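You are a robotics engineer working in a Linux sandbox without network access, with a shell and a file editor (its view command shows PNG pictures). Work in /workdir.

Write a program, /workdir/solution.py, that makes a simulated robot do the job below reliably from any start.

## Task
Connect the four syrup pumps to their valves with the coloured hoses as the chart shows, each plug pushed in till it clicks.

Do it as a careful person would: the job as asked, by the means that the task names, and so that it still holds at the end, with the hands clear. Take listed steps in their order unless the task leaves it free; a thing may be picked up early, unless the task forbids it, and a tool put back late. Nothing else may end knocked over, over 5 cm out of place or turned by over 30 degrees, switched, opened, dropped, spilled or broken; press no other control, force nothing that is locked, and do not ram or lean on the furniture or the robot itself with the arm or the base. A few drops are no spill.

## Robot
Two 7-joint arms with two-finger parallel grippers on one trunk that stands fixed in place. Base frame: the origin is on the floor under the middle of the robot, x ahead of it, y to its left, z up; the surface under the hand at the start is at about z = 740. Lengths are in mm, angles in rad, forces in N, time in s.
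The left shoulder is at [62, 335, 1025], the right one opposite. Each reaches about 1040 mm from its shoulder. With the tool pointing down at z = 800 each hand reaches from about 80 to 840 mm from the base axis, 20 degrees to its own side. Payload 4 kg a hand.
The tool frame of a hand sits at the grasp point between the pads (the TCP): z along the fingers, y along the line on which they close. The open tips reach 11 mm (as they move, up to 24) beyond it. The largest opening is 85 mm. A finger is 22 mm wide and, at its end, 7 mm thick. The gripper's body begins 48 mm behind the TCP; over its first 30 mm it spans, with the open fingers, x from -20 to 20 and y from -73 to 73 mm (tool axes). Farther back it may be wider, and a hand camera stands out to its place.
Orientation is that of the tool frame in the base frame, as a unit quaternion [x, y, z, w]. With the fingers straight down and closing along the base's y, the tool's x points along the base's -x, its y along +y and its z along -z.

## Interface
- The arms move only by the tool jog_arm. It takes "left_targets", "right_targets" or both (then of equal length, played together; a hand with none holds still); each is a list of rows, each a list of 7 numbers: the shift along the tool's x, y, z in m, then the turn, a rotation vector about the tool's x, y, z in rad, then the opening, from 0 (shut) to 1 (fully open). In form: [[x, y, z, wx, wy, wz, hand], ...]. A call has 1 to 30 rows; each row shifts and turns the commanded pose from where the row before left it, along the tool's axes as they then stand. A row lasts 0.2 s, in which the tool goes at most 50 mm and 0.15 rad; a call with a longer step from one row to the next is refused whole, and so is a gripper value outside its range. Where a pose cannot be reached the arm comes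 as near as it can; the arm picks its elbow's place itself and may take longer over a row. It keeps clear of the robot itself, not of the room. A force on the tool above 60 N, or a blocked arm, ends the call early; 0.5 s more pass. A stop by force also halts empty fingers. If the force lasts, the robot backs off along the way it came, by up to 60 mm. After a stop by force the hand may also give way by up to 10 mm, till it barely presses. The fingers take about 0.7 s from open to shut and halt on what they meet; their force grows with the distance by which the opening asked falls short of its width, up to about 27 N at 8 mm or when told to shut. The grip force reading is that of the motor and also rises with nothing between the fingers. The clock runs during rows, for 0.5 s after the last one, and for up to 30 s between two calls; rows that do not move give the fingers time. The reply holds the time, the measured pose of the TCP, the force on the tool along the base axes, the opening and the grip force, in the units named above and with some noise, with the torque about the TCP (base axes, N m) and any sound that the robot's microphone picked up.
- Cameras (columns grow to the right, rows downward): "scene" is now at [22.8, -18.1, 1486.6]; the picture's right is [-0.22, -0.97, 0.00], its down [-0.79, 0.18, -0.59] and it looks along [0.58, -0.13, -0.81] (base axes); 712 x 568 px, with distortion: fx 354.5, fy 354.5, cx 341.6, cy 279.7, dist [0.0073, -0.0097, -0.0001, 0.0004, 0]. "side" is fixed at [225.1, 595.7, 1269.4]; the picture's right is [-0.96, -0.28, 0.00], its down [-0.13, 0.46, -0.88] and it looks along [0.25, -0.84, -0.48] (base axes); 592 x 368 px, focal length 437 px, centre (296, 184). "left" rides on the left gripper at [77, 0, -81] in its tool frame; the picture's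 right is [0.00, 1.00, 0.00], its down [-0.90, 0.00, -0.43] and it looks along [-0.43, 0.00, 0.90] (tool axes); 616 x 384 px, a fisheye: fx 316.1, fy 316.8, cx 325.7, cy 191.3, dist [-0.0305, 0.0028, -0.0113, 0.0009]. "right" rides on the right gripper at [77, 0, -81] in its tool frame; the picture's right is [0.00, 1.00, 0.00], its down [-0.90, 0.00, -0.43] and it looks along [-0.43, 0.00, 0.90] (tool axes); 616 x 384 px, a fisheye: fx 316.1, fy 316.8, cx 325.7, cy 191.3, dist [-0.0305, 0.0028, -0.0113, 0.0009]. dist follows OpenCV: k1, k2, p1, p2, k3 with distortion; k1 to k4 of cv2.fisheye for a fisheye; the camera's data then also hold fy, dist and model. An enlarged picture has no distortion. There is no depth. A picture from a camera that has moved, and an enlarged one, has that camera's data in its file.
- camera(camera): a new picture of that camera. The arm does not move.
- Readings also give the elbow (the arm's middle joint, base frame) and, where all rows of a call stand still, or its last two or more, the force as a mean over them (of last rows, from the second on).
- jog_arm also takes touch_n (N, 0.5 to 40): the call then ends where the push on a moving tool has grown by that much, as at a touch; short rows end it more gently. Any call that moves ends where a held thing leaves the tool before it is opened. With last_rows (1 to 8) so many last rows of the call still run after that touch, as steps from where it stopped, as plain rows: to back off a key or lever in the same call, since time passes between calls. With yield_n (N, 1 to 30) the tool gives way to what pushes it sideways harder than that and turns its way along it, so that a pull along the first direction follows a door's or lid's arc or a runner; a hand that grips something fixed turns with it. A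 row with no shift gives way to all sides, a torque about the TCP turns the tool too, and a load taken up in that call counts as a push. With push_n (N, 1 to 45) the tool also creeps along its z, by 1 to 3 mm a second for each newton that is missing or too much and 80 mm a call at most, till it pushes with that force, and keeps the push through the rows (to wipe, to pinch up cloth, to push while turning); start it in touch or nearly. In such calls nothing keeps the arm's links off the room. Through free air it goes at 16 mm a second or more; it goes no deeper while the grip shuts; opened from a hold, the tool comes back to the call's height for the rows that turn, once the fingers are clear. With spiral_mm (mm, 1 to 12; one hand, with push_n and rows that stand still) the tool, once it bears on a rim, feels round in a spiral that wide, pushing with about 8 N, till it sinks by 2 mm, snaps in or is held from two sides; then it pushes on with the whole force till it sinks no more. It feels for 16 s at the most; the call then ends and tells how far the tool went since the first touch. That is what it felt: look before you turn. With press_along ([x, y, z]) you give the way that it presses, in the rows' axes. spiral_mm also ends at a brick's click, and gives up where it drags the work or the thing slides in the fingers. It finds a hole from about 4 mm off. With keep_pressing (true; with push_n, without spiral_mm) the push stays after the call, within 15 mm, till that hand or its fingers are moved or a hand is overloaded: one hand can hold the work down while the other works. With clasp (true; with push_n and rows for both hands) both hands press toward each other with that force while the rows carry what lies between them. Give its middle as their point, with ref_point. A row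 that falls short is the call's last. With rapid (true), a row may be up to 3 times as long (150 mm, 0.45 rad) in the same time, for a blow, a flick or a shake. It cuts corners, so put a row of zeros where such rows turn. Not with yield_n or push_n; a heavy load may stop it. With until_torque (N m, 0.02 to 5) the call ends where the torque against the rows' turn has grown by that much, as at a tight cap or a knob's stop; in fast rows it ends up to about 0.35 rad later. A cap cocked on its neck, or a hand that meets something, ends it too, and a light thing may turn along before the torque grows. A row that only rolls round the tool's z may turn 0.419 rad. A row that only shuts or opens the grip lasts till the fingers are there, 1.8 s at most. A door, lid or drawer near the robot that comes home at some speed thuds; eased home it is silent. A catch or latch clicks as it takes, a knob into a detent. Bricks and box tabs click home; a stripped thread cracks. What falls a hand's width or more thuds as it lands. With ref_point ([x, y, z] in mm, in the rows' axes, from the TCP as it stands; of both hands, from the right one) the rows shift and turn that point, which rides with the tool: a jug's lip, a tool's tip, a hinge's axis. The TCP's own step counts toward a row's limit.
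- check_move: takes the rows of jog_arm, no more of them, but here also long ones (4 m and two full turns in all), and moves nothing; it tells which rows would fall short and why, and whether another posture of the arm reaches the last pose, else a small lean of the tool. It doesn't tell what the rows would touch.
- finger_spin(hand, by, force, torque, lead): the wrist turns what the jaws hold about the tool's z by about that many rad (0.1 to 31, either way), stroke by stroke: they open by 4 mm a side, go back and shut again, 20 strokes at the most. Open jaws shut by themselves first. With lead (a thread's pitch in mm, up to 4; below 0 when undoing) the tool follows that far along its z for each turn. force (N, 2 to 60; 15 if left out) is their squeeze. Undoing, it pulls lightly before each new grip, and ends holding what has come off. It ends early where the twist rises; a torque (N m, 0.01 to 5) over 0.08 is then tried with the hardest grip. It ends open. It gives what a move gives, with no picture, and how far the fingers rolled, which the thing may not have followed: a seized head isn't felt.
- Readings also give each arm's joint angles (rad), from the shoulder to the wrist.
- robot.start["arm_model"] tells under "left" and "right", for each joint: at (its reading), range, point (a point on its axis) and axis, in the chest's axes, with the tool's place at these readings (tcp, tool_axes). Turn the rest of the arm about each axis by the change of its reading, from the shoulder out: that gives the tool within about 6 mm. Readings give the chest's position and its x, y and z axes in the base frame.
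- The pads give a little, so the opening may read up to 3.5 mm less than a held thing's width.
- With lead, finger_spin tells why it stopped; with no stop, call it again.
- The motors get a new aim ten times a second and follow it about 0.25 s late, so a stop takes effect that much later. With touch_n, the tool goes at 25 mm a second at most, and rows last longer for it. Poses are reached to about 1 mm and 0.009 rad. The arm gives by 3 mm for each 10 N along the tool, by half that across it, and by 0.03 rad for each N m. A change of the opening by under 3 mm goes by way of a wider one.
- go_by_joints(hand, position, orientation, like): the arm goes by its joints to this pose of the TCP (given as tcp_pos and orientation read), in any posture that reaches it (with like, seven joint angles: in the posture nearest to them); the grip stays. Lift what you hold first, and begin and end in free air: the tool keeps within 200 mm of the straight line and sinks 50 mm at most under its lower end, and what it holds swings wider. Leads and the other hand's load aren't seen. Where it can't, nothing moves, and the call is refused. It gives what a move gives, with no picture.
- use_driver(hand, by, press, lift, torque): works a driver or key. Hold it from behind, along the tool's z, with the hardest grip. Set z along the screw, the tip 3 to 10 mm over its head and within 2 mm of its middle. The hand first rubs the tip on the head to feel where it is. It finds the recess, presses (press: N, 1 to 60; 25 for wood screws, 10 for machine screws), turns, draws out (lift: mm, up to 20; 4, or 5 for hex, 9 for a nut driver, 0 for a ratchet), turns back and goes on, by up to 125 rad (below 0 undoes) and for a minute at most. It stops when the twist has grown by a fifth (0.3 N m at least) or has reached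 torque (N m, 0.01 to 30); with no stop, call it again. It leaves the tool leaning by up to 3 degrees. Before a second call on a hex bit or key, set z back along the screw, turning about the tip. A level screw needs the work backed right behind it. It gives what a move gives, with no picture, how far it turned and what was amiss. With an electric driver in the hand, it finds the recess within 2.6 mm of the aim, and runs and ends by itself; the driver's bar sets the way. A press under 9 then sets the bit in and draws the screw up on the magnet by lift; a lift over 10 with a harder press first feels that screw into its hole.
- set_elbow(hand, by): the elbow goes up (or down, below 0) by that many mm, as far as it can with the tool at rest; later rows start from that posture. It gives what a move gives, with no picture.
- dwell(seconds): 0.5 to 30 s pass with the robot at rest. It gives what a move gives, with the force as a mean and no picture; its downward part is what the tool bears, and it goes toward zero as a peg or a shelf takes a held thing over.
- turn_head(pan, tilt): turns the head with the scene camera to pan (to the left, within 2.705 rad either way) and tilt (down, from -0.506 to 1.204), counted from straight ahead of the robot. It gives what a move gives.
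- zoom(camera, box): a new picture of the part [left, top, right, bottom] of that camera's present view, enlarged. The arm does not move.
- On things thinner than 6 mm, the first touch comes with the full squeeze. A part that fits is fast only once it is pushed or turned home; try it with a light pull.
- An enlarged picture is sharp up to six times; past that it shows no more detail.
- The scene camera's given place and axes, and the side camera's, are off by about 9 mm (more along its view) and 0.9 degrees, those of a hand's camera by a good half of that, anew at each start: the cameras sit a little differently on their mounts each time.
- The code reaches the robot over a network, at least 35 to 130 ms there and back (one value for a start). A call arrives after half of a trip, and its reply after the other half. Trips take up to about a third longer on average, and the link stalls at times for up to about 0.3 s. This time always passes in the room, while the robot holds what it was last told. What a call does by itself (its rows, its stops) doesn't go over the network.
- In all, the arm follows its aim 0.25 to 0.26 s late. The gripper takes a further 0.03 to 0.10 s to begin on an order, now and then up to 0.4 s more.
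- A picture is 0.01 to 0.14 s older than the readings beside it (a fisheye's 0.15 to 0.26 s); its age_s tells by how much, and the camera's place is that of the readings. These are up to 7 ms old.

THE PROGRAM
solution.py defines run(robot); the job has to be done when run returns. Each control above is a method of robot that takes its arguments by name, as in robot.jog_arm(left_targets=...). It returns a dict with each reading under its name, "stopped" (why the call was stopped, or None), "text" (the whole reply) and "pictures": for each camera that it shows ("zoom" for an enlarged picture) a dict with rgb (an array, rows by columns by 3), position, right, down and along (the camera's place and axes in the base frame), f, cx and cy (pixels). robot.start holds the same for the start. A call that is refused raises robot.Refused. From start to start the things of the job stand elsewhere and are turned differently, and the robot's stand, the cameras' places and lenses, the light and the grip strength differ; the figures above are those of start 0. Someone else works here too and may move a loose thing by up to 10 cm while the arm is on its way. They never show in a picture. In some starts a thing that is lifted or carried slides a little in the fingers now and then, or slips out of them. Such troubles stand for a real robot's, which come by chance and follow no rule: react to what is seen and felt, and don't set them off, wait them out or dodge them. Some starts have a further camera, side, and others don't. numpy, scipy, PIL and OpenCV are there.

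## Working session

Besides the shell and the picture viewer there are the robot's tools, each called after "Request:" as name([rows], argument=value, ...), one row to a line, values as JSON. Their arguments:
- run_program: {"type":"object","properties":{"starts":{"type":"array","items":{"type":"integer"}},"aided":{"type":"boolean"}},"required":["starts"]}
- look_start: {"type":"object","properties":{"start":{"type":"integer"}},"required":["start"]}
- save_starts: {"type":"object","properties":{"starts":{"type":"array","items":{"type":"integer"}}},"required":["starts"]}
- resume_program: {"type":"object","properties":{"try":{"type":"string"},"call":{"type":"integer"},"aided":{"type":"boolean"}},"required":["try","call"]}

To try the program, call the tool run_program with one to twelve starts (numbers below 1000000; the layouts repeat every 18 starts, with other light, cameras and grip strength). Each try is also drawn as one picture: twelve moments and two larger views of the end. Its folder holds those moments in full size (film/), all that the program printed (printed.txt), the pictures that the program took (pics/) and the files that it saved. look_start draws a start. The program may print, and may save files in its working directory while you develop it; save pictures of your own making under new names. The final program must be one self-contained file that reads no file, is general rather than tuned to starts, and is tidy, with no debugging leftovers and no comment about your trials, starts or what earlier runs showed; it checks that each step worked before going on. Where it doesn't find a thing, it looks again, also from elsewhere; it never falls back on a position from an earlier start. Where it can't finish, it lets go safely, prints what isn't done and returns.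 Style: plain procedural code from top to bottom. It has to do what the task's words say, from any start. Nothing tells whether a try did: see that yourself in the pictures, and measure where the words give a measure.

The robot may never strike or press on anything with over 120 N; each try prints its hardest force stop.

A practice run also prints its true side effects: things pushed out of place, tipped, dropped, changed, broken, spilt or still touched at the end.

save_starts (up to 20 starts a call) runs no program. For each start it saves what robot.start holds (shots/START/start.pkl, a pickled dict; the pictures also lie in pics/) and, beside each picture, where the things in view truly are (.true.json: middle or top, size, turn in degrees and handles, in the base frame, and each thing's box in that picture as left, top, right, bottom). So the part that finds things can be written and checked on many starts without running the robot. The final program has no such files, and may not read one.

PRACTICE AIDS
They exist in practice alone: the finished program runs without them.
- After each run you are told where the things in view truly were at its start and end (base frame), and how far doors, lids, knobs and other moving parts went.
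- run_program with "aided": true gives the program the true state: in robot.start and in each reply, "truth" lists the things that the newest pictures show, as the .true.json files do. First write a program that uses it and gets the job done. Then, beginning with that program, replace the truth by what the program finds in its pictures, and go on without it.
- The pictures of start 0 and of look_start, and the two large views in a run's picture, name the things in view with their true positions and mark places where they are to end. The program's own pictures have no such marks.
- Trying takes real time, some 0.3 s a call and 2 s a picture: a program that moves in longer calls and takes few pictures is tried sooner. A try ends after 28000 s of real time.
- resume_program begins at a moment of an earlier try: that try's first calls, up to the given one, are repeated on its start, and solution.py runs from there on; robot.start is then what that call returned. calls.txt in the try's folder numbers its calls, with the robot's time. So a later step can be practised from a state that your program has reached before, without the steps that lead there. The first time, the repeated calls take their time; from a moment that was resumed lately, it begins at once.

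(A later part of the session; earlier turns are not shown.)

```bash
cd /workdir; cat src/50_table.py src/55_plugs.py
```

```text
# ---------------------------------------------------------------- the table

def bench_points(local):
    """Points given from the table's surface in the middle between the two fronts, in the base frame."""
    return box_points((state["box"]["left"] + state["box"]["right"]) / 2, local)


def bench_local(points):
    bench = (state["box"]["left"] + state["box"]["right"]) / 2
    return (points - bench[:3]) @ turn("z", bench[3])


def map_points(height=0.0):
    """The place of each cell of the map."""
    return bench_points(grid(np.r_[MAP_CORNER, height], np.eye(3)[0], np.eye(3)[1], *map(np.arange, MAP_SHAPE)))


def map_cells(points):
    return np.rint(bench_local(points)[..., :2] - MAP_CORNER).astype(np.int32)


def read_map(layer, points):
    cells = np.clip(map_cells(points), 0, np.array(MAP_SHAPE) - 1)
    return layer[cells[..., 0], cells[..., 1]]


def note_hoses(view, where=True):
    """Enter in the map which hose colour the picture shows in each cell."""
    open_view = np.ones(view["rgb"].shape[:2], np.uint8)
    for box in state["box"].values():
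        corners = itertools.product((0, BOX_SIZE[0]), (-BOX_SIZE[1] / 2, BOX_SIZE[1] / 2), (0, BOX_SIZE[2] + 35))
        outline = np.clip(project(view, box_points(box, list(corners))), -9999, 9999).astype(np.int32)
        cv2.fillConvexPoly(open_view, cv2.convexHull(outline), 0)
    points = map_points(HOSE_WIDTH * 0.75)
    seen = (sample(view, points, open_view) > 0) & where
    rgb, grey = sample(view, points), grey_of(view["rgb"])
    light = np.clip(cv2.medianBlur(rgb[..., 1].copy(), 45) / grey[1], 0.6, 1.1)
    for colour, mask in colour_masks(rgb, grey, light).items():
        mask = cv2.morphologyEx(mask.astype(np.uint8), cv2.MORPH_CLOSE, disc(1.5))
        state["map"][colour][seen] = cv2.morphologyEx(mask, cv2.MORPH_OPEN, disc(2.3))[seen]


def patch(along, across):
    """Points 2 mm apart over a level rectangle, or over several given by their ranges across."""
    return np.array([[x, y, 0] for x in np.arange(along[0], along[1] + 1, 2)
                     for low, high in across for y in np.arange(low, high + 1, 2)], float)


def bulky_things():
    """The cells of the map taken by coloured things too large to be a hose or a plug."""
    return np.max([cv2.morphologyEx(layer, cv2.MORPH_OPEN, np.ones((36, 36), np.uint8)) for layer in state["map"].values()], 0)


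def find_plugs(colour, where):
    """The plugs of that colour in these cells of the map, clearest first: each the body's middle and the nose's yaw."""
    own = state["map"][colour]
    shown = own + 0.5 * (sum(state["map"].values()) > own)
    fill = cv2.GaussianBlur(mean_over(own, 0, 9), (0, 0), 2)
    peaks = (fill == ndimage.maximum_filter(fill, 21)) & (fill > 0.55) & (mean_over(own, 18, 24) < 0.3) & where
    parts = [(shown, 1.0, patch((-12, 12), [(-7, 7)])), (shown, 0.5, patch((-45, -27), [(-2, 2)])),
             (own, -0.5, patch((-14, 14), [(-16, -14), (14, 16)])), (own, -0.5, patch((20, 36), [(-8, 8)])),
             (own, -0.5, patch((-40, -20), [(-12, -8), (8, 12)]))]
    yaws = np.radians(np.arange(-180, 180, 3))
    turns = Rotation.from_euler("z", yaws[:, None]).as_matrix()
    found = []
    for peak in map_points(BODY_WIDTH / 2)[peaks]:
        if any(np.linalg.norm(peak[:2] - plug[:2]) < 16 for _, plug in found):
            continue
        middles = peak + patch((-4, 4), [(-4, 4)])
        score = sum(weight * read_map(layer, middles[:, None, None] + points @ turns.transpose(0, 2, 1)).mean(2)
                    for layer, weight, points in parts)
        best = score.max(1).argmax()
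        if score.max() > 1.12:
            found.append((score.max(), np.r_[middles[best], np.angle(np.exp(1j * yaws[score[best] > score.max() - 0.02]).sum())]))
    return [plug for _, plug in sorted(found, key=lambda pair: -pair[0])]


def trace_hose(colour, plug):
    """Points 8 mm apart along the hose from this plug's collar on, each with the yaw back toward the plug."""
    own = state["map"][colour]
    depth = cv2.GaussianBlur(own + 0.4 * (sum(state["map"].values()) > own), (0, 0), 2)
    place, yaw = plug[:3] + COLLAR_END * heading(plug[3]), plug[3]
    path = []
    for _ in range(56):
        options = yaw + np.radians(np.arange(-30, 31, 3))
        ahead = place - np.multiply.outer([5, 8, 12, 18], [heading(option) for option in options])
        support = read_map(depth, ahead).mean(0) - 0.15 * np.abs(options - yaw)
        if support.max() < 0.15:
            break
        yaw = options[support.argmax()]
        place = place - 8 * heading(yaw)
        path.append(np.r_[place[:2], TABLE + HOSE_WIDTH / 2, yaw])
    return np.array(path).reshape(-1, 4)


def lying_on(colour, path):
    """The colours of the hoses that cross over this one."""
    points = np.linspace(path[:-1, :3], path[1:, :3], 4, endpoint=False).reshape(-1, 3)
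    hidden = read_map(cv2.dilate(state["map"][colour], disc(2)), points) == 0
    return {other for other, layer in state["map"].items() if (read_map(layer, points)[hidden] > 0).any()}


def survey(robot, viewpoint):
    """Map the hoses from above with both hand cameras and note the plugs that lie loose."""
    ahead, aside, height = ((-188, 190, 400), (-130, 250, 380), (-230, 150, 430))[viewpoint % 3]
    yaw = state["box"]["left"][3]
    move(robot, {hand: reachable(hand, [*bench_points([ahead, SIDE[hand] * aside, height]), yaw + SIDE[hand] * 0.05, 0, 0])
                 for hand in HANDS})
    state["map"] = {colour: np.zeros(MAP_SHAPE, np.uint8) for colour in COLOURS}
    for hand, edge in (("left", 470), ("right", -400)):
        view = look(robot, hand, bench_points([[x, y, 0] for x in (-360, 60) for y in (-SIDE[hand] * 30, edge / 2, edge)]))
        note_hoses(view, SIDE[hand] * bench_local(map_points())[..., 1] > -15)
    state["plugs"] = {colour: loose_plugs(colour) for colour in waiting()}


def waiting():
    """The colours of the hoses that are not connected yet."""
    return [colour for colour in COLOURS if colour not in state["connected"]]


def loose_plugs(colour):
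    """The plugs of that colour that lie on the table, by the hand that is to take them."""
    cells = bench_local(map_points())[..., :2]
    low, high = np.transpose(PLUG_AREA)
    plugs = find_plugs(colour, ((cells > low) & (cells < high)).all(2) & (cv2.dilate(bulky_things(), disc(15)) == 0))
    for pair in itertools.combinations(plugs, 2):
        if -140 < np.linalg.norm(pair[0][:2] - pair[1][:2]) - PLUG_SPAN < 25:
            return dict(zip(HANDS, sorted(pair, key=lambda plug: -plug[1])))
    return {HANDS[int(bench_local(plug[:3])[1] < 0)]: plug for plug in plugs[:1]}


def socket_of(colour, hand):
    return sockets_of(state["box"][hand])[state["lines"][colour][hand]]


# ---------------------------------------------------------------- a plug, close up

def body_outline(view, colour, middle):
    """Pixels on the convex outline of the plug's body nearest to middle, or None."""
    scale = view["f"] / ((middle - view["origin"]) @ view["axes"][:, 2])
    rgb, grey = cv2.GaussianBlur(view["rgb"], (0, 0), 1.0), grey_of(view["rgb"])
    mask = cv2.morphologyEx(colour_masks(rgb, grey, 0.7)[colour].astype(np.uint8), cv2.MORPH_CLOSE, disc(0.4 * scale))
    cores, count = ndimage.label(ndimage.distance_transform_edt(mask) > 6.5 * scale)
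    if count == 0:
        return None
    centres = np.array(ndimage.center_of_mass(mask, cores, range(1, count + 1)))[:, ::-1]
    gaps = np.linalg.norm(centres - project(view, middle), axis=1)
    if gaps.min() > 16 * scale:
        return None
    core = cores == gaps.argmin() + 1
    chroma = np.ptp(rgb / grey, axis=2)
    mask &= (chroma > 0.45 * np.median(chroma[core])) & (ndimage.distance_transform_edt(~core) < 11 * scale)
    parts = ndimage.label(cv2.morphologyEx(mask, cv2.MORPH_OPEN, disc(1.2 * scale)))[0]
    body = parts == np.bincount(parts[core], minlength=2)[1:].argmax() + 1
    return cv2.convexHull(np.argwhere(body)[:, ::-1].astype(np.int32))[:, 0] if body.any() else None


def fit_plug(view, colour, plug):
    """The lying plug (x, y, z, yaw) near this one whose front and sides fit the picture, or None."""
    outline = body_outline(view, colour, plug[:3])
    if outline is None:
        return None
    half = np.array([BODY_LENGTH, BODY_WIDTH, BODY_WIDTH]) / 2 - BODY_ROUNDING
    corners = half * list(itertools.product((-1, 1), repeat=3))
    ahead = project(view, plug[:3] + heading(plug[3])) - project(view, plug[:3])
    ways = np.array([heading(np.arctan2(ahead[1], ahead[0]) + angle)[:2] for angle in np.radians(np.arange(-110, 111, 5))])
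    extent = (outline @ ways.T).max(0) + 0.5
    slack = np.array([8, 8, 0, 0.2])

    def misses(change):
        points = box_points(plug + change * slack, corners)
        scale = view["f"] / ((points - view["origin"]) @ view["axes"][:, 2])
        return ((project(view, points) @ ways.T + BODY_ROUNDING * scale[:, None]).max(0) - extent) / scale.mean()

    fit = least_squares(lambda change: np.r_[np.arcsinh(misses(change) / 0.6), change], np.zeros(4))
    return plug + fit.x * slack if np.percentile(np.abs(misses(fit.x)), 70) < 1.2 else None


def around(middle, reach):
    return middle + reach * np.array(list(itertools.product((-1, 1), (-1, 1), (0,))))


def inspect_plug(robot, hand, colour, plug):
    """The exact place of a plug that lies near the one given, or None; the map round it is renewed."""
    view = look(robot, hand, around(plug[:3], 55))
    distance = np.linalg.norm(map_points() - plug[:3], axis=2)
    note_hoses(view, distance < 70)
    near = find_plugs(colour, distance < 40)
    if not near:
        return None
    fit = fit_plug(view, colour, near[0])
    return near[0] if fit is None else fit


def find_nose(view, ring, axes):
    """Look for the last ring of a held plug's nose, whose top is expected at ring; the plug's axes have x to the nose.

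    Returns how far it shows from there, across the line of sight, and how far the nose is tipped up; or None.
    The tip is told by how much of the nose the body's front edge hides.
    """
    sight = unit(ring - view["origin"])
    ahead, slant = unit(np.cross(sight, axes[:, 1])), np.arcsin(sight @ axes[:, 0])
    cell = 0.1
    rows, columns = np.arange(-20, 14, cell), np.arange(-12, 12, cell)
    points = grid(ring, ahead, axes[:, 1], rows, columns)
    rgb = np.log(cv2.GaussianBlur(sample(view, points), (0, 0), 1.5).astype(np.float32) + 12)

    def moved(image, forward, aside=0.0):
        return np.roll(image, (-round(forward / cell), -round(aside / cell)), (0, 1))

    def band(image, along):
        return np.mean([moved(image, along * np.cos(slant) + NOSE_RADIUS * (np.cos(angle) - 1) * np.sin(slant),
                              NOSE_RADIUS * np.sin(angle)) for angle in np.linspace(-1, 1, 9)], 0)

    white, bright, saturation = rgb.min(2), rgb.max(2), np.ptp(rgb, axis=2)
    tip = np.array([band(white, along) for along in (1.5, 2.1, 2.7)])
    score = np.minimum(tip.min(0), band(bright, -1.5)) - band(bright, 0) - 0.6 * np.ptp(tip, axis=0)
    score *= np.outer(np.abs(rows) < 10, np.abs(columns) < 5)
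    print("nose", round(float(score.max()), 2))
    if score.max() < 0.3:
        return None
    row, column = np.argwhere((score == ndimage.maximum_filter(score, (25, 60))) & (score > 0.7 * score.max()))[-1]
    gaps = rows[row] - rows
    edge = (moved(saturation, -0.5) - moved(saturation, 0.5))[:, np.abs(columns - columns[column]) < 6].mean(1)
    slants = np.linspace(1.3, 0.4, 50)
    shown = ((LAST_RING - BODY_LENGTH / 2 + BODY_ROUNDING) * np.cos(slants)
             - (BODY_WIDTH / 2 - BODY_ROUNDING - NOSE_RADIUS) * np.sin(slants) - EDGE_ROUNDING)
    seen_slant = np.interp(gaps[(edge * (gaps > 0.3) * (gaps < 9)).argmax()], shown, slants)
    return points[row, column] - ring, np.arcsin(unit(points[row, column] - view["origin"]) @ axes[:, 0]) - seen_slant


def held_plug(hand):
    """The middle of the held plug's body and its axes (x to the nose), in the base frame."""
    place, axes = measured(hand)
    held = state["held"][hand]
    return place + axes @ held["middle"], axes @ tool_axes(0, held["lean"]).T


def held_ring(hand):
    middle, axes = held_plug(hand)
    return middle + axes @ [LAST_RING, 0, NOSE_RADIUS]


def inspect_held(robot, hand, also=(), lying=False):
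    """Look at the held plug and note how it sits in the fingers. Returns the picture, or None if the hold is lost.

    A plug still lying on the table is at a known height, so only its tilt and its place along its axis are corrected.
    """
    if not holding(hand):
        return None
    held, expected = state["held"][hand], held_ring(hand)
    view = look(robot, hand, np.vstack([around(expected, 20), *also]))
    found = find_nose(view, expected, held_plug(hand)[1])
    if found is None:
        return None
    shift, tipped = found
    held["lean"] -= tipped
    held["middle"] += measured(hand)[1].T @ UP * lying * BODY_LENGTH / 3 * abs(tipped)
    axes = held_plug(hand)[1]
    across = unit(np.cross(expected - view["origin"], axes[:, 1]))
    way = axes[:, 0] if lying else across
    slid = (expected + shift - held_ring(hand)) @ across / (way @ across)
    held["middle"] += measured(hand)[1].T @ way * slid
    held["aside"] = shift @ axes[:, 1]
    print("held", hand, "tipped", round(np.degrees(tipped), 1), "slid", round(slid, 1), "aside", round(held["aside"], 1))
    return view if abs(slid) < (8 if lying else 12) else None


def holding(hand):
    return hand in state["held"] and abs(width(hand) - BODY_WIDTH) < 3.5


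def gaps_at_sockets(robot, hand):
    """Look down along the front of a box. Returns how far each plug found at its socket stands off the front."""
    box = state["box"][hand]
    camera = state["mount"][hand][0]
    move(robot, {other_hand(hand): rest_pose(other_hand(hand)),
                 hand: np.r_[box_points(box, [camera[0] - 16, 0, 215]), box[3], 0, 0]})
    view = look(robot, hand, box_points(box, [[x, y, SOCKET_HEIGHT] for x in (-70, 20) for y in (-110, 110)]))
    grey, along, gaps = grey_of(view["rgb"]), np.arange(-50, 0, 0.2), {}
    for colour in COLOURS:
        top = sample(view, grid(socket_of(colour, hand) + (BODY_WIDTH / 2 - 2) * UP, heading(box[3]), heading(box[3] + np.pi / 2),
                                along, np.arange(-6, 7.0)))
        shown = colour_masks(top, grey, 0.6)[colour].mean(1)
        rear = np.correlate(shown, np.r_[np.full(25, -1 / 25), np.full(100, 1 / 100)])
        if rear.max() > 0.5:
            gaps[colour] = -BODY_LENGTH - along[rear.argmax() + 25]
    return gaps
```

```bash
cd /workdir; cat src/30_camera.py src/40_boxes.py src/45_chart.py; cat dev_log.py summ.py
```

```text
# ---------------------------------------------------------------- pictures

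def view_of(picture, fix):
    """A picture with its camera's pose, corrected by fix: a shift and a turn in the camera's own axes."""
    axes = np.stack([picture["right"], picture["down"], picture["along"]], 1).astype(float)
    return dict(picture, origin=np.array(picture["position"], float) + axes @ fix[:3],
                axes=axes @ Rotation.from_rotvec(fix[3:]).as_matrix())


def project(view, points):
    """Pixel (column, row) of each point."""
    local = (np.asarray(points, float) - view["origin"]) @ view["axes"]
    if view.get("model") == "fisheye":
        off = np.maximum(np.hypot(local[..., 0], local[..., 1]), 1e-9)
        angle = np.minimum(np.arctan2(off, local[..., 2]), 1.4)
        scale = angle * np.polyval([*view["dist"][::-1], 1.0], angle ** 2) / off
    else:
        scale = 1 / np.maximum(local[..., 2], 1.0)
    return np.stack([view["cx"] + view["f"] * local[..., 0] * scale,
                     view["cy"] + view.get("fy", view["f"]) * local[..., 1] * scale], -1)


def sample(view, points, image=None):
    """What the picture shows at a grid of points in space; black outside the picture."""
    pixels = project(view, points).astype(np.float32)
    return cv2.remap(view["rgb"] if image is None else image, pixels[..., 0], pixels[..., 1], cv2.INTER_LINEAR)


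def grid(origin, first, second, rows, columns):
    return origin + np.multiply.outer(rows, first)[:, None] + np.multiply.outer(columns, second)[None]


def look(robot, hand, points=None):
    """A picture of that hand's camera; with points, the enlarged part that holds them."""
    if points is None:
        return view_of(robot.camera(camera=hand)["pictures"][hand], state["fix"][hand])
    place, axes = measured(hand)
    lens = state["lens"][hand]
    pixels = project(dict(lens, origin=place + axes @ lens["origin"], axes=axes @ lens["axes"]), points)
    size = np.array(lens["rgb"].shape[1::-1])
    low = np.clip(pixels.min(0), 0, size - 40)
    high = np.clip(pixels.max(0), low + 39, size - 1)
    box = [int(v) for v in (*low, *high)]
    return view_of(robot.zoom(camera=hand, box=box)["pictures"]["zoom"], state["fix"][hand])


def grey_of(rgb):
    """The colour of the table: the middle one of the nearly grey, well lit pixels."""
    pixels = rgb[::3, ::3].reshape(-1, 3).astype(float)
    top = pixels.max(1)
    plain = pixels[(top > 70) & (top < 250) & (pixels.min(1) > 0.7 * top)]
    return np.median(plain, 0) if len(plain) > 50 else np.full(3, 200.0)


def hsv_of(rgb, grey):
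    """Hue (degrees, -60 to 300), saturation and brightness, all measured against the grey."""
    hsv = cv2.cvtColor((rgb / grey).astype(np.float32), cv2.COLOR_RGB2HSV)
    return (hsv[..., 0] + 60) % 360 - 60, hsv[..., 1], hsv[..., 2]


def colour_masks(rgb, grey, light=1.0):
    hue, saturation, value = hsv_of(rgb, grey)
    return {name: (hue >= low) & (hue <= high) & (saturation > 0.19) & (saturation * value > least * light)
            for name, (low, high, least) in COLOURS.items()}


def disc(radius):
    span = np.arange(-int(radius), int(radius) + 1)
    return (np.hypot(span[:, None], span) <= radius).astype(np.uint8)


def mean_over(image, inner, outer):
    """Mean of the image over a ring round each pixel."""
    span = np.arange(-int(outer), int(outer) + 1)
    distance = np.hypot(span[:, None], span)
    ring = ((distance >= inner) & (distance <= outer)).astype(np.float32)
    return cv2.filter2D(image.astype(np.float32), -1, ring / ring.sum())


# ---------------------------------------------------------------- the boxes

def box_points(box, local):
    """Points given in the frame of a box (x, y, z, yaw), in the base frame."""
    return np.asarray(local, float) @ turn("z", box[3]).T + box[:3]


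def sockets_of(box):
    return box_points(box, [[0, y, SOCKET_HEIGHT] for y in SLOTS])


def along_row(image, cell):
    """For each pixel, the image at the four places of a row of sockets centred there."""
    return np.array([np.roll(image, int(round(y / cell)), 1) for y in SLOTS])


def spot_box(view, hand):
    """Rough pose and score of a box from its row of four caps: coloured buttons (pumps) or brass knobs (valves)."""
    grey = grey_of(view["rgb"])
    centre = np.array([700.0, 0.0, TABLE + CAP_HEIGHT[hand]])
    cell = PITCH / 22
    best = (0.0, None)
    for yaw in np.radians(np.arange(-20, 21, 5)):
        points = grid(centre, heading(yaw), heading(yaw + np.pi / 2), np.arange(-320, 320, cell), np.arange(-700, 700, cell))
        rgb = sample(view, points)
        hue, saturation, value = hsv_of(rgb, grey)
        dark = (value < 0.62) & (saturation * value < 0.12) & (value > 0)
        if hand == "left":
            kinds = [mean_over(m, 0, 9 / cell) for m in colour_masks(rgb, grey).values()]
            cap = np.max(kinds, 0) * mean_over(dark, 13 / cell, 17 / cell)
            variety = np.sum([along_row(kind, cell).max(0) > 0.5 for kind in kinds], 0) >= 3
        else:
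            brass = (hue > 12) & (hue < 60) & (saturation * value > 0.15)
            cap = mean_over(brass, 0, 5.5 / cell) * mean_over(dark, 10 / cell, 15 / cell) ** 2
            variety = True
        caps = along_row(cap, cell)
        score = (caps.min(0) + caps.mean(0)) / 2 * (caps.min(0) > 0.05) * variety
        at = np.unravel_index(score.argmax(), score.shape)
        if score[at] > best[0]:
            best = (score[at], np.r_[points[at][:2] - CAP_INSET * heading(yaw)[:2], TABLE, yaw])
    return best


def roundness(view, points, cell, hand):
    """For a grid on a front, how clearly a socket's edge lies round each point: a dark hole (pumps) or a light rim (valves)."""
    shade = np.log(sample(view, points, view["rgb"].astype(np.float32).mean(2)) + 12)

    def at(radius, angle):
        shift = np.float32([[1, 0, -radius * np.cos(angle) / cell], [0, 1, -radius * np.sin(angle) / cell]])
        return cv2.warpAffine(shade, shift, shade.shape[::-1], borderMode=cv2.BORDER_REPLICATE)

    edges = []
    for angle in np.arange(16) * np.pi / 8:
        if hand == "left":
            edges.append(at(SOCKET_RADIUS + 1.0, angle) - at(SOCKET_RADIUS - 1.2, angle))
        else:
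            rim = np.max([at(SOCKET_RADIUS + more, angle) for more in (-0.4, 0.0, 0.4)], 0)
            edges.append(rim - np.maximum(at(SOCKET_RADIUS - 1.8, angle), at(SOCKET_RADIUS + 1.8, angle)))
    return cv2.GaussianBlur(np.sort(edges, 0)[2:12].mean(0), (0, 0), 1.0)


def peak_middle(score, points, peak):
    """The middle of a peak of the score, finer than the grid of points."""
    near = tuple(slice(max(p - 4, 0), p + 5) for p in peak)
    weight = np.maximum(score[near] - 0.5 * score[tuple(peak)], 0)
    return np.average(points[near].reshape(-1, 3), 0, weight.ravel())


def find_sockets(view, box, hand):
    """Pixels of the four sockets of a box whose pose is roughly known, or None."""
    cell = 0.4
    points = grid(box[:3], UP, heading(box[3] + np.pi / 2), np.arange(-30, 125, cell), np.arange(-135, 135, cell))
    score = roundness(view, points, cell, hand)
    peaks = np.argwhere((score == ndimage.maximum_filter(score, 15)) & (score > 0.04))
    peaks = peaks[np.argsort(-score[tuple(peaks.T)])[:25]]
    best, row = 0.0, None
    for first, last in itertools.permutations(peaks, 2):
        step = (last - first) / 3
        if abs(step[1] * cell + PITCH) > 7 or abs(step[0]) * cell > 7:
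            continue
        gaps = np.linalg.norm(first + np.arange(4)[:, None, None] * step - peaks, axis=2)
        four = peaks[gaps.argmin(1)]
        total = np.log(score[tuple(four.T)]).mean() + 10
        if gaps.min(1).max() * cell < 3 and total > best:
            best, row = total, four
    return None if row is None else project(view, [peak_middle(score, points, peak) for peak in row])


def find_socket(view, hand, expected):
    """Where the picture shows the socket that is expected there, or None."""
    cell = 0.3
    span = np.arange(-40, 41) * cell
    points = grid(expected, UP, heading(state["box"][hand][3] + np.pi / 2), span, span)
    score = roundness(view, points, cell, hand) * (np.linalg.norm(points - expected, axis=2) < 6)
    return peak_middle(score, points, np.unravel_index(score.argmax(), score.shape)) if score.max() > 0.08 else None


def fit_box(sightings, box):
    """The box's pose and the camera's mounting error that together explain the sockets seen, and each view's misfit."""
    def misses(guess):
        gaps = []
        for picture, pixels in sightings:
            view = view_of(picture, guess[4:])
            reach = np.linalg.norm(sockets_of(guess) - view["origin"], axis=1)[:, None]
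            gaps.append((project(view, sockets_of(guess)) - pixels) * reach / view["f"])
        return np.ravel(gaps)
    fit = least_squares(lambda guess: np.r_[misses(guess) / 0.15, (guess[2] - TABLE) / 0.5, guess[4:7] / [4, 4, 8], guess[7:] / 0.01],
                        np.r_[box, np.zeros(6)], x_scale=[1, 1, 1, 0.01, 1, 1, 1, 0.01, 0.01, 0.01], loss="soft_l1")
    return fit.x[:4], fit.x[4:], np.abs(misses(fit.x)).reshape(len(sightings), -1).max(1)


def spot_boxes(robot, hands, ahead, aside):
    """Look down on the boxes with both hand cameras. Returns the rough pose of each one seen, by the hand that serves it."""
    aims = {hand: np.array([ahead, aside + SIDE[hand] * 180, TABLE + 105]) for hand in HANDS}
    move(robot, {hand: reachable(hand, pose_for_camera(hand, aims[hand], SIDE[hand] * 0.05, 0.3, 420, 0.1)) for hand in HANDS})
    views = [look(robot, hand) for hand in HANDS]
    spotted = {hand: max((spot_box(view, hand) for view in views), key=lambda pair: pair[0]) for hand in hands}
    return {hand: box for hand, (score, box) in spotted.items() if score > 0.12}


def measure_box(robot, hand, rough):
    """Measure a box and calibrate this hand's camera on its sockets. Returns the labels under them, or None."""
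    move(robot, {other_hand(hand): rest_pose(other_hand(hand))})
    box, sightings = rough, []
    for yaw, lean, distance, row in ((0.05, 0.5, 220, 0.05), (0.75, 0.45, 240, 0.05), (0.4, 0.25, 330, 0.0),
                                     (0.05, 0.0, 240, -0.05), (0.05, 0.4, 300, 0.0), (0.5, 0.3, 260, 0.05),
                                     (0.25, 0.55, 250, 0.1), (0.9, 0.3, 300, 0.0)):
        move(robot, {hand: pose_for_camera(hand, sockets_of(rough).mean(0), rough[3] + SIDE[hand] * yaw, lean, distance, row)})
        view = look(robot, hand, box_points(box, [[0, y, z] for y in (-118, 118) for z in (0, 70)]))
        pixels = find_sockets(view, box, hand)
        if pixels is None:
            continue
        sightings.append((view, pixels))
        fitted, fix, misfits = fit_box(sightings, rough)
        if misfits.max() > 1.3 or np.linalg.norm(fitted[:3] - rough[:3]) > 50:
            del sightings[misfits.argmax()]
            continue
        box = fitted
        if len(sightings) == 4:
            state["box"][hand], state["fix"][hand] = box, fix
            return socket_labels([view_of(view, fix) for view, _ in sightings], box, hand)
    return None


def find_boxes(robot):
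    """Find and measure both boxes, from other places too if need be. Returns their labels by hand, or None."""
    labels = {}
    for ahead, aside in ((680, -90), (680, 80), (680, -260), (540, -90), (800, -90)):
        for hand, rough in spot_boxes(robot, [hand for hand in HANDS if hand not in state["box"]], ahead, aside).items():
            labels[hand] = measure_box(robot, hand, rough)
        if len(state["box"]) == 2:
            return labels
    return None


# ---------------------------------------------------------------- the chart

def glyph(rgb, light):
    """The lettering in a patch, cut to its outline and brought to one size, as a unit vector."""
    ink = rgb.min(2) if light else 255 - rgb.max(2)
    ink = cv2.morphologyEx(ink.astype(np.uint8), cv2.MORPH_TOPHAT, np.ones((15, 15), np.uint8))
    parts, count = ndimage.label(cv2.threshold(ink, 0, 1, cv2.THRESH_OTSU)[1])
    rim = np.r_[parts[:, 0], parts[:, -1], [] if light else parts[-1]]
    letters = [k for k in range(1, count + 1) if k not in rim and (parts == k).sum() > 25]
    if not letters:
        return np.zeros(48 * 16)
    left, top, across, down = cv2.boundingRect(np.isin(parts, letters).astype(np.uint8))
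    cut = cv2.resize(ink[top:top + down, left:left + across].astype(np.float32), (48, 16), interpolation=cv2.INTER_AREA)
    cut = cv2.GaussianBlur(cut, (0, 0), 1.0).ravel()
    return (cut - cut.mean()) / (cut.std() * np.sqrt(cut.size) + 1e-6)


def socket_labels(views, box, hand):
    """The lettering under each socket of a box, as each view shows it."""
    labels = []
    for y in SLOTS:
        points = grid(box_points(box, [0, y, 0]), UP, heading(box[3] + np.pi / 2),
                      np.arange(33, 2, -0.5), np.arange(27.5, -27.5, -0.5))
        labels.append([glyph(sample(view, points), hand == "right") for view in views])
    return np.array(labels)


def chart_bars(rgb):
    """Colour and both ends of each coloured bar in an upright picture of the chart, from the top down."""
    bars = []
    for colour, mask in colour_masks(rgb, grey_of(rgb)).items():
        parts, count = ndimage.label(cv2.morphologyEx(mask.astype(np.uint8), cv2.MORPH_OPEN, np.ones((5, 5), np.uint8)))
        found = []
        for part in range(1, count + 1):
            rows, columns = np.nonzero(parts == part)
            length = np.ptp(columns)
            if length > 100 and 0.035 < len(rows) / length ** 2 < 0.11:
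                line, ends = np.polyfit(columns, rows, 1), np.percentile(columns, [0.5, 99.5])
                found.append((length, np.c_[ends, np.polyval(line, ends)]))
        if found:
            bars.append((colour, max(found, key=lambda bar: bar[0])[1]))
    return sorted(bars, key=lambda bar: bar[1][:, 1].mean())


def read_chart(view, middle, yaw, labels):
    """For each hose colour, the number of its socket on each box (0 is leftmost); None if the chart can't be read."""
    rgb = sample(view, grid(middle, UP, heading(yaw + np.pi / 2), np.arange(160, -160, -1.0), np.arange(340, -340, -1.0)))
    bars = chart_bars(rgb)
    if len(bars) != len(COLOURS):
        return None
    straight = np.array([[x, 45.0 + 90 * row] for row in range(4) for x in (220, 620)])
    warp = cv2.findHomography(np.vstack([ends for _, ends in bars]), straight)[0]
    page = cv2.warpPerspective(rgb, warp, (780, 360))
    lines = {colour: {} for colour, _ in bars}
    for hand, margin, columns in (("left", 18, slice(44, 213)), ("right", 14, slice(640, 740))):
        printed = [glyph(row[margin:-margin, columns], hand == "right") for row in np.split(page, 4)]
        likeness = np.einsum("rk,svk->rsv", printed, labels[hand]).max(2)
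        rows, sockets = linear_sum_assignment(-likeness)
        if np.sort(likeness[rows, sockets])[1] < 0.6:
            return None
        for (colour, _), socket in zip(bars, sockets):
            lines[colour][hand] = int(socket)
    return lines


def study_chart(robot, labels):
    """Look at the chart behind the boxes, from several places if need be. Returns what read_chart gives."""
    move(robot, {"right": rest_pose("right")})
    yaw = state["box"]["left"][3]
    for aside, lean, distance in ((0, 0.7, 420), (70, 0.6, 400), (-70, 0.8, 460), (0, 0.5, 520)):
        middle = bench_points([215, aside, 165])
        move(robot, {"left": reachable("left", pose_for_camera("left", middle, yaw, lean, distance, 0.1))})
        for corners in (bench_points([[215, aside + y, z] for y in (-280, 280) for z in (60, 270)]), None):
            lines = read_chart(look(robot, "left", corners), middle, yaw, labels)
            if lines:
                return lines
    return None


# ================= development only =================
import pickle as _pickle, sys as _sys, time as _time
_T0 = _time.time()
np.set_printoptions(precision=1, suppress=True, linewidth=170)
class _Log:
    def __init__(self, robot):
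        self._r = robot; self.start = robot.start; self.Refused = robot.Refused; self._n = 0; self._f = open('log.txt', 'w'); self._rec = open('calls.pkl', 'wb')
        self._keep('start', {}, robot.start, '')
    def _keep(self, name, kw, r, who):
        r = dict(r); r.pop('text', None)
        r['pictures'] = {c: dict(p, rgb=cv2.imencode('.png', p['rgb'])[1]) for c, p in (r.get('pictures') or {}).items()}
        _pickle.dump((name, kw, r, who), self._rec); self._rec.flush()
    def __getattr__(self, name):
        def call(**kw):
            fr = _sys._getframe(1); who = []
            while fr and len(who) < 4 and fr.f_code.co_name != 'run':
                if fr.f_code.co_name not in ('jog', '<listcomp>', '<dictcomp>'): who.append(fr.f_code.co_name)
                fr = fr.f_back
            who = '<'.join(who)
            r = getattr(self._r, name)(**kw); self._n += 1
            self._keep(name, kw, r, who)
            s = f"{self._n} {name} [{who}] {({k: v for k, v in kw.items() if not k.endswith('_targets') and k not in ('orientation','like','position','press_along')}) or ''} wall {_time.time() - _T0:.0f}"
            for h in HANDS:
                if h + '_tcp_pos' in r and (h + '_targets' in kw or kw.get('hand') == h):
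                    e = Rotation.from_matrix(Rotation.from_quat(r[h + '_orientation']).as_matrix() @ turn('y', np.pi)).as_euler('ZXY', degrees=True)
                    s += f"\n     {r['clock']} {h[0]} {r[h+'_tcp_pos']} ylr {e[0]:.0f} {-e[2]:.0f} {e[1]:.0f} F {r[h+'_wrist_force']} w {r[h+'_grip_width']} g {r[h+'_grasp_force']} q {np.round(r[h+'_joint angles'],2).tolist()}"
            if r.get('stopped'): s += '\n     STOP ' + r['stopped']
            if r.get('heard'): s += '\n     HEARD ' + str(r['heard'])
            extra = [l for l in r['text'].split('\n') if not l.startswith(('left_', 'right_', 'clock', 'chest', 'head', 'left joints', 'right joints', 'stopped', 'heard', 'taken')) and 'it has an f' not in l]
            if extra: s += '\n     ' + str(extra)
            self._f.write(s + '\n'); self._f.flush()
            return r
        return call
_run = run
def run(robot):
    log = _Log(robot)
    global print
    import builtins
    def print(*a):
        (builtins.print(*a) if str(a[0]).startswith(('Not', 'All', '{')) else None); log._f.write('>> ' + ' '.join(map(str, a)) + '\n'); log._f.flush()
    _run(log)
import sys,re
for d in sys.argv[1:]:
    out=d.split('_')[-1]+':'; n=0
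    for l in open(d+'/log.txt'):
        m=re.match(r'(\d+) (\w+) \[(.*?)\]',l)
        if m:
            n=int(m[1])
            if 'spiral_mm' in l: out+=' ~'
            continue
        if l.startswith('>> choices'): out+=f' |{n}'
        elif l.startswith('>> shift'): w=l.split(); out+=f' SHIFT({w[2][0]}{w[3][:3]}{" none" if "None" in l else ""})'
        elif l.startswith('>> take'): w=l.split(); out+=f' {w[2][0]}{w[3][:3]}:{w[4]}'
        elif l.startswith('>> line up'): out+=' L'
        elif l.startswith('>> pull'): out+='+' if 'True' in l else '-'
        elif l.startswith('>> !'): out+=' '+l[3:].strip()
        elif 'HEARD' in l and 'snap' not in l: out+=f' <{l.split(None,1)[1].strip()} {n}>'
    print(out)
```

```bash
cd /workdir; ls runs | tail -20; python3 summ.py runs/014_start*; cat t35.py t36.py t24.py t34.py
```

```text
012_start6
012_start7
012_start8
012_start9
013_start2
013_start3
013_start6
013_start9
014_start12
014_start13
014_start14
014_start15
014_start16
014_start17
014_start22
014_start23
014_start24
014_start25
014_start26
014_start27
start12: |30 lyel:-0.9 ryel:0.3 L+ L+ |71 lred:-0.0 rred:0.8 L+ L+ |112 lgre:0.1 rgre:-0.4 L+ L+ |154 lbro:-0.6 rbro:-0.1 L+ L+
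start13: |29 SHIFT(ryel) ryel:-0.9 |46 lbro:0.7 rbro:0.2 L+ L+ |88 lred:0.4 rred:-1.5 ! lay down ['right'] |121 lyel:-1.2 ryel:0.6 ! lay down ['right'] |154 SHIFT(ryel) ryel:-0.1 |171 lgre:0.2 rgre:0.8 L+ L+ |213 SHIFT(lyel) lhos:-0.3 |229 SHIFT(lyel) lyel:-0.1 |246 SHIFT(lyel) lyel:1.3 |263 lred:0.4 rred:-0.6 L+ L+ |305 lyel:-0.0 ryel:-1.2 L+ L+
start14: |30 SHIFT(lyel) lyel:-0.6 |47 lred:0.2 rred:0.3 L+ L+ |89 SHIFT(rgre) rhos:0.6 |105 SHIFT(ryel) ryel:-0.8 |122 SHIFT(rgre) rhos:-0.8 |138 lyel:1.2 ryel:0.3 L+ L+ |179 SHIFT(lgre) lgre:-1.0 |196 SHIFT(rgre) rhos:-0.1 |212 SHIFT(rgre) rhos:6.0 |224 SHIFT(lgre) lgre:0.2 |241 SHIFT(rbro) rhos:0.2 |257 lbro:0.3 rbro:0.5 L+ L+ |298 SHIFT(rgre) rgre:-0.6 |315 lgre:-0.5 rgre:-0.4 L+ L ~+
start15: |29 SHIFT(lred) lhos:-0.8 |45 SHIFT(rred) rred:1.3 |62 SHIFT(rred) rred:-1.1 |79 lyel:-0.4 ryel:1.2 <thud 99> L+ L ~+ |122 lgre:0.5 rgre:0.5 L+ L+ |163 lred:-1.1 rred:0.1 L+ L+ |205 lbro:-0.1 rbro:-1.2 L+ L+
start16: |30 SHIFT(ryel) ryel:0.0 |47 lyel:-0.2 ryel:-0.9 ! lay down ['left'] |80 lyel:-0.6 ryel:-0.1 L+ L+ |122 lred:-0.2 rred:-0.3 L+ L+ |164 lbro:-0.4 rbro:-0.8 L+ L+ |206 lgre:-0.4 rgre:-0.6 L+ L+
start17: |29 SHIFT(lyel) lyel:-0.7 |46 lred:-0.6 rred:0.2 ! lay down ['left'] |79 lbro:0.4 rbro:-0.4 L+ L+ |121 lyel:-0.4 ryel:-0.0 L ~+ L ~+ |166 lgre:-0.1 rgre:-0.0 ! lay down ['left'] |198 lred:0.6 rred:-0.5 L ~+ L+ |242 lgre:-0.3 rgre:0.8 L ~+ L+
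start22: |29 SHIFT(lyel) lyel:0.1 |46 lyel:-0.7 ryel:-1.3 L+ L+ |87 lred:-0.8 rred:-0.8 L+ L+ |128 lbro:-0.3 rbro:-0.5 L+ L+ |170 lgre:0.3 rgre:0.9 L+ L+
start23: |29 SHIFT(ryel) ryel:-0.0 |46 SHIFT(lred) lhos:-1.2 |62 SHIFT(lgre) lgre:-0.4 |79 SHIFT(lred) lred:-0.1 |96 SHIFT(ryel) ryel:-0.7 |113 lyel:0.0 ryel:-0.8 <thud 132> ! lay down ['right'] |145 SHIFT(lred) lred:0.3 |162 SHIFT(lyel) lhos:0.2 |178 SHIFT(lyel) lyel:0.2 |195 SHIFT(ryel) ryel:-0.4 |212 lgre:-0.1 rgre:-0.2 L+ L+ |253 SHIFT(lyel) lyel:0.1 |270 SHIFT(lbro) lbro:2.6 |287 lbro:0.0 rbro:0.0 L+ L+ |329 SHIFT(rred) rhos:-0.5 |345 lred:-0.0 rred:-0.4 L+ L+ |386 SHIFT(ryel) rhos:-0.8 |402 SHIFT(ryel) ryel:-0.5 |419 SHIFT(ryel) ryel:0.9 |436 SHIFT(ryel) ryel:-0.4 |453 SHIFT(ryel) rhos:0.6 |469 ! hover lost |474 SHIFT(ryel) ryel:0.4 |491 SHIFT(ryel) ryel:0.1 |508 ! hover lost |513 ! hover lost |518 SHIFT(ryel) ryel:0.0 |535 SHIFT(ryel) ryel:-1.0 |552 SHIFT(lyel) lhos:-0.1 |568 SHIFT(ryel) ryel:-0.2 |585 lyel:-0.5 ryel:0.2 L+ L+
start24: |29 lbro:-0.7 rbro:0.3 L+ L+ |70 lred:-1.0 rred:-0.5 L+ L+ |112 SHIFT(ryel) ryel:-0.2 |129 lgre:0.0 rgre:0.3 L+ L+ |171 lyel:0.9 ryel:1.2 L+ L+
start25: |30 lred:-0.9 rred:0.7 L+ L+ |73 SHIFT(lyel) lyel:0.5 |90 SHIFT(ryel) ryel:0.0 |107 lgre:-0.6 rgre:-0.7 L+ L ! miss L ! miss L ! miss L ! miss <pop 174> ! lay down ['left', 'right'] |189 lyel:-0.1 ryel:-0.9 L+ L ! miss L ! miss L ~ ! miss L ~ ! miss <pop 256> ! lay down ['left', 'right'] |271 lbro:1.0 rbro:0.4 L+ L+ |314 ! hover lost |320 SHIFT(lyel) lhos:0.1 <thud 334> |336 lyel:0.0 ryel:-1.4 L+ L ! miss L ! miss L ! miss L ! miss <pop 392> ! lay down ['left', 'right'] |407 lgre:0.8 rgre:0.5 L+ L+ |449 lyel:0.4 ryel:-1.4 L+ L+
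start26: |30 SHIFT(lyel) lyel:0.0 |47 lyel:-0.3 ryel:-0.3 L+ L+ |88 SHIFT(lred) lred:0.1 |105 ! poor left SHIFT(lbro) lbro:0.3 |125 lred:-0.2 rred:0.8 L+ L ~+ |169 lgre:0.6 rgre:0.5 L+ L+ |211 lbro:-0.1 rbro:-0.5 L+ L+
start27: |30 SHIFT(rbro) rbro:0.9 |47 lbro:-1.2 rbro:0.4 L+ L+ |88 lyel:-0.4 ryel:-0.2 L+ L+ |129 SHIFT(rred) rred:-0.5 |146 lgre:-1.0 rgre:0.0 L ~+ L+ |189 |194 SHIFT(rred) rred:0.4 |211 SHIFT(lred) lhos:0.2 |227 SHIFT(lred) lhos:-0.1 |243 lred:-0.6 rred:0.7 L ~+ L ~+
import re,glob,sys,numpy as np
np.set_printoptions(precision=2,suppress=True,linewidth=150)
for f in sorted(glob.glob('runs/01[34]_*/log.txt')):
    Q={'l':[],'r':[]}; n=0
    for l in open(f):
        m=re.match(r'(\d+) ',l)
        if m: n=int(m[1])
        m=re.match(r'\s+[\d.]+ ([lr]) .* q (\[.*\])',l)
        if m and n>3: Q[m[1]].append(eval(m[2]))
    o=f[5:-8]
    for h in 'lr':
        q=np.array(Q[h]); o+=f' | {h} q1 {q[:,0].min():.1f} {q[:,0].max():.1f} q2 {q[:,1].min():.2f} q3 {q[:,2].min():.1f} {q[:,2].max():.1f} q7 {q[:,6].min():.1f} {q[:,6].max():.1f}'
    print(o)
from lib import *
cs=calls(sys.argv[1]); a,b=int(sys.argv[2]),int(sys.argv[3]); h=sys.argv[4]; last=None
for n in range(a,b):
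    name,kw,r,who=cs[n]
    if h+'_joint angles' in r and (h+'_targets' in kw or kw.get('hand')==h):
        p=np.array(r[h+'_tcp_pos'])
        if last is None or np.linalg.norm(p-last)>40 or name!='jog_arm':
            e=Rotation.from_matrix(Rotation.from_quat(r[h+'_orientation']).as_matrix()@turn('y',np.pi)).as_euler('ZXY',degrees=True)
            P(n,who[:28].ljust(28),p.round(),int(e[0]),'elbow',(np.array(r[h+'_elbow'])-SHOULDER*[1,SIDE[h],1]).round(),np.array(r[h+'_joint angles'])); last=p
from lib import *
import lib, time
ims=[]
for s in sys.argv[1:]:
    s,_,k=s.partition(':')
    d=harvested(s,'plan')[int(k or 0)]; state.update(d['state']); state['connected']=set(state['connected']) if k else set()
    t=time.time(); state['plugs']={c:loose_plugs(c) for c in waiting()}; t1=time.time()
    order,moves=ranked_orders()[0]; t2=time.time(); st=next_step(); t3=time.time()
    P(s,order,[m[:2] for m in moves],st,'%.1f %.1f %.1f'%(t1-t,t2-t1,t3-t2))
    im=draw()
    for c in waiting():
        for h,p in state['plugs'][c].items(): cv2.arrowedLine(im,px(p),px(p[:3]+35*heading(p[3])),(0,0,255) if h=='left' else (255,0,255),2)
    if st and st[1]:
        g,p=plan_shift(colour=st[0],**st[1]); cv2.circle(im,px(g['pose']),7,(0,0,0),2); cv2.arrowedLine(im,px(g['plug']),px(p),(0,0,0),2)
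    for b in state['box'].values(): cv2.line(im,px(box_points(b,[0,-115,0])),px(box_points(b,[0,115,0])),(0,0,0),3)
    im=im[30:430,60:900][::-1,::-1].copy(); cv2.putText(im,f"{s[9:]}:{k} "+''.join(c[0] for c in order),(5,385),0,1.2,(0,0,0),2)
    ims.append(cv2.resize(im,None,fx=0.45,fy=0.45,interpolation=cv2.INTER_AREA))
save('s',ims,4)
from lib import *
import re
ims=[]
for spec in sys.argv[1:]:
    run,a,b=(spec.split(':')+['0','99'])[:3]
    D=harvested(run,'plan'); sh={}; n=0
    for l in open(f'runs/{run}/log.txt'):
        m=re.match(r'(\d+) ',l)
        if m: n=int(m[1])
        if l.startswith('>> shift'): sh[n]=[np.array(x.split(),float) for x in re.findall(r'\[(.*?)\]',l)[:2]]
    for k,d in list(enumerate(D))[int(a):int(b)]:
        state.update(d['state']); im=draw()
        for c,pl in state['plugs'].items():
            for h,p in pl.items(): cv2.line(im,px(p),px(p[:3]+30*heading(p[3])),(0,0,255),2)
        for h in HANDS:
            cv2.polylines(im,[np.array([px(box_points(state['box'][h],[x,y,0])) for x,y in((0,-115),(0,115),(100,115),(100,-115))])],True,(0,0,0),2)
        for n,(p,q) in sh.items():
            if d['n']<n<(D[k+1]['n'] if k+1<len(D) else 1e9): cv2.arrowedLine(im,px(p),px(q),(0,0,0),3,tipLength=0.2)
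        im=cv2.resize(im[30:430,50:920][::-1,::-1],None,fx=0.345,fy=0.345,interpolation=cv2.INTER_AREA).copy()
        cv2.putText(im,f"{run[9:]}:{k} {d['n']} {list(state['setbacks'].values())}",(2,134),0,0.42,(0,0,0),1); ims.append(im)
save('s',ims,5)
```

```bash
cd /workdir; python3 t35.py; python3 t36.py 014_start25 28 125 right
```

```text
013_start2 | l q1 -1.0 0.8 q2 0.15 q3 -1.4 -0.2 q7 0.0 2.9 | r q1 -1.1 0.6 q2 -0.04 q3 -1.4 0.0 q7 -0.0 3.1
013_start3 | l q1 -0.9 0.6 q2 0.17 q3 -1.1 -0.2 q7 0.4 2.9 | r q1 -1.0 0.6 q2 0.07 q3 -1.2 0.4 q7 0.7 3.0
013_start6 | l q1 -0.9 0.9 q2 0.15 q3 -1.1 -0.1 q7 0.4 2.9 | r q1 -1.1 0.3 q2 0.36 q3 -1.7 -0.4 q7 -1.0 3.1
013_start9 | l q1 -0.9 0.7 q2 0.19 q3 -1.0 -0.2 q7 0.1 2.9 | r q1 -1.1 0.2 q2 0.26 q3 -1.6 -0.3 q7 0.2 2.8
014_start12 | l q1 -0.5 0.9 q2 0.13 q3 -1.0 -0.1 q7 0.5 2.9 | r q1 -3.1 0.5 q2 -0.74 q3 -3.0 0.0 q7 0.2 3.1
014_start13 | l q1 -0.9 0.7 q2 0.16 q3 -1.1 -0.1 q7 0.4 2.9 | r q1 -1.0 0.5 q2 0.14 q3 -1.1 0.1 q7 0.5 2.9
014_start14 | l q1 -0.9 0.9 q2 0.11 q3 -1.0 -0.0 q7 0.4 3.0 | r q1 -1.3 0.6 q2 0.09 q3 -2.0 0.0 q7 -0.5 3.1
014_start15 | l q1 -1.0 0.7 q2 0.16 q3 -1.3 -0.2 q7 0.5 2.9 | r q1 -1.1 0.4 q2 0.08 q3 -1.6 -0.2 q7 -0.1 2.9
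014_start16 | l q1 -0.6 1.0 q2 0.13 q3 -0.7 0.4 q7 0.5 3.0 | r q1 -1.1 0.3 q2 0.13 q3 -1.4 -0.1 q7 0.4 3.0
014_start17 | l q1 -1.0 0.4 q2 0.26 q3 -1.4 -0.4 q7 0.3 2.6 | r q1 -1.1 0.6 q2 0.14 q3 -1.5 -0.1 q7 0.3 3.0
014_start22 | l q1 -0.9 0.5 q2 0.15 q3 -1.0 -0.1 q7 0.9 2.9 | r q1 -0.9 0.5 q2 0.16 q3 -1.1 -0.1 q7 0.5 2.9
014_start23 | l q1 -1.0 0.7 q2 0.17 q3 -1.4 0.6 q7 0.1 2.9 | r q1 -1.1 0.1 q2 0.26 q3 -1.7 -0.1 q7 0.5 3.0
014_start24 | l q1 -0.7 0.7 q2 0.15 q3 -0.8 -0.1 q7 0.6 2.9 | r q1 -1.0 -0.0 q2 0.27 q3 -1.4 -0.2 q7 0.5 3.0
014_start25 | l q1 -0.9 0.9 q2 0.14 q3 -1.2 0.2 q7 -0.2 2.9 | r q1 -3.1 0.4 q2 -0.84 q3 -3.1 0.0 q7 0.4 3.1
014_start26 | l q1 -1.0 0.9 q2 0.14 q3 -1.2 -0.1 q7 0.4 2.9 | r q1 -1.1 0.5 q2 0.01 q3 -1.5 0.1 q7 0.2 3.1
014_start27 | l q1 -0.8 0.8 q2 0.16 q3 -1.0 -0.1 q7 0.3 2.9 | r q1 -1.1 1.1 q2 0.04 q3 -1.5 0.8 q7 0.6 3.0
28 move<survey<do_job           [ 403. -382. 1142.] -2 elbow [ 27. -64. 416.] [-1.05  0.19 -1.1   1.45  0.17  1.61  3.06]
31 move<hover<connect<do_job    [ 379. -480.  899.] -102 elbow [102. -97. 395.] [-0.74  0.36 -0.56  2.04  0.47  0.85  1.25]
42 move<take<connect<do_job     [ 380. -464.  822.] -100 elbow [ 164. -113.  367.] [-0.6   0.52 -0.46  2.16  0.68  0.63  0.99]
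45 move<take<connect<do_job     [ 380. -473.  767.] -101 elbow [ 216. -121.  338.] [-0.52  0.64 -0.31  2.19  0.84  0.47  0.85]
49 move<carry<bring_over<connec [ 431. -468.  891.] -101 elbow [ 144. -110.  375.] [-0.64  0.46 -0.56  1.92  0.52  0.91  1.16]
50 move<carry<bring_over<connec [ 518. -313.  887.] 0 elbow [ 202. -154.  334.] [-0.63  0.67 -1.03  1.87  0.84  0.87  2.34]
51 move<carry<bring_over<connec [ 539. -315.  803.] 0 elbow [ 261. -152.  289.] [-0.51  0.82 -0.85  1.89  1.03  0.72  2.22]
69 move<let_go<plug_in<connect  [ 566. -316.  833.] 0 elbow [ 264. -157.  288.] [-0.52  0.83 -0.92  1.75  0.92  0.86  2.35]
70 move<let_go<plug_in<connect  [ 550. -314.  928.] 0 elbow [ 208. -148.  330.] [-0.61  0.68 -1.06  1.68  0.75  1.04  2.48]
71 move<survey<do_job           [ 406. -379. 1138.] -2 elbow [  39. -122.  400.] [-1.18  0.34 -1.44  1.45  0.34  1.63  2.86]
74 move<hover<shift_end<do_job  [ 419. -350. 1071.] -11 elbow [  67. -125.  396.] [-1.01  0.37 -1.31  1.61  0.36  1.45  2.6 ]
88 move<survey<do_job           [ 461. -438. 1119.] -2 elbow [  98. -168.  371.] [-1.01  0.5  -1.29  1.31  0.49  1.67  2.9 ]
91 move<hover<shift_end<do_job  [ 538. -457.  901.] -94 elbow [ 214. -130.  333.] [-0.54  0.65 -0.61  1.57  0.59  1.1   1.22]
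94 move<take<shift_end<do_job   [ 521. -454.  823.] -89 elbow [ 190. -173.  329.] [-0.73  0.68 -0.63  1.9   0.66  0.56  1.28]
97 move<take<shift_end<do_job   [ 535. -453.  768.] -91 elbow [ 234. -168.  301.] [-0.62  0.78 -0.49  1.89  0.74  0.43  1.17]
100 move<set_down<shift_end<do_j [ 497. -464.  793.] -89 elbow [ 192. -179.  327.] [-0.73  0.7  -0.55  2.    0.73  0.42  1.24]
104 move<let_go<set_down<shift_e [ 466. -463.  928.] -89 elbow [  83. -149.  379.] [-1.03  0.44 -0.89  1.93  0.43  0.76  1.51]
105 move<survey<do_job           [ 360. -341. 1170.] -2 elbow [  10. -124.  400.] [-1.36  0.33 -1.77  1.46  0.32  1.74  2.73]
108 move<hover<connect<do_job    [ 325. -382.  900.] -88 elbow [ 72. 136. 394.] [-2.17 -0.35 -1.83  2.26 -0.29  0.75  2.12]
119 move<take<connect<do_job     [ 328. -366.  824.] -86 elbow [168. 171. 346.] [-2.43 -0.59 -2.13  2.28 -0.52  0.64  2.31]
122 move<take<connect<do_job     [ 322. -374.  768.] -85 elbow [230. 145. 323.] [-2.64 -0.68 -2.38  2.36 -0.73  0.42  2.5 ]
```

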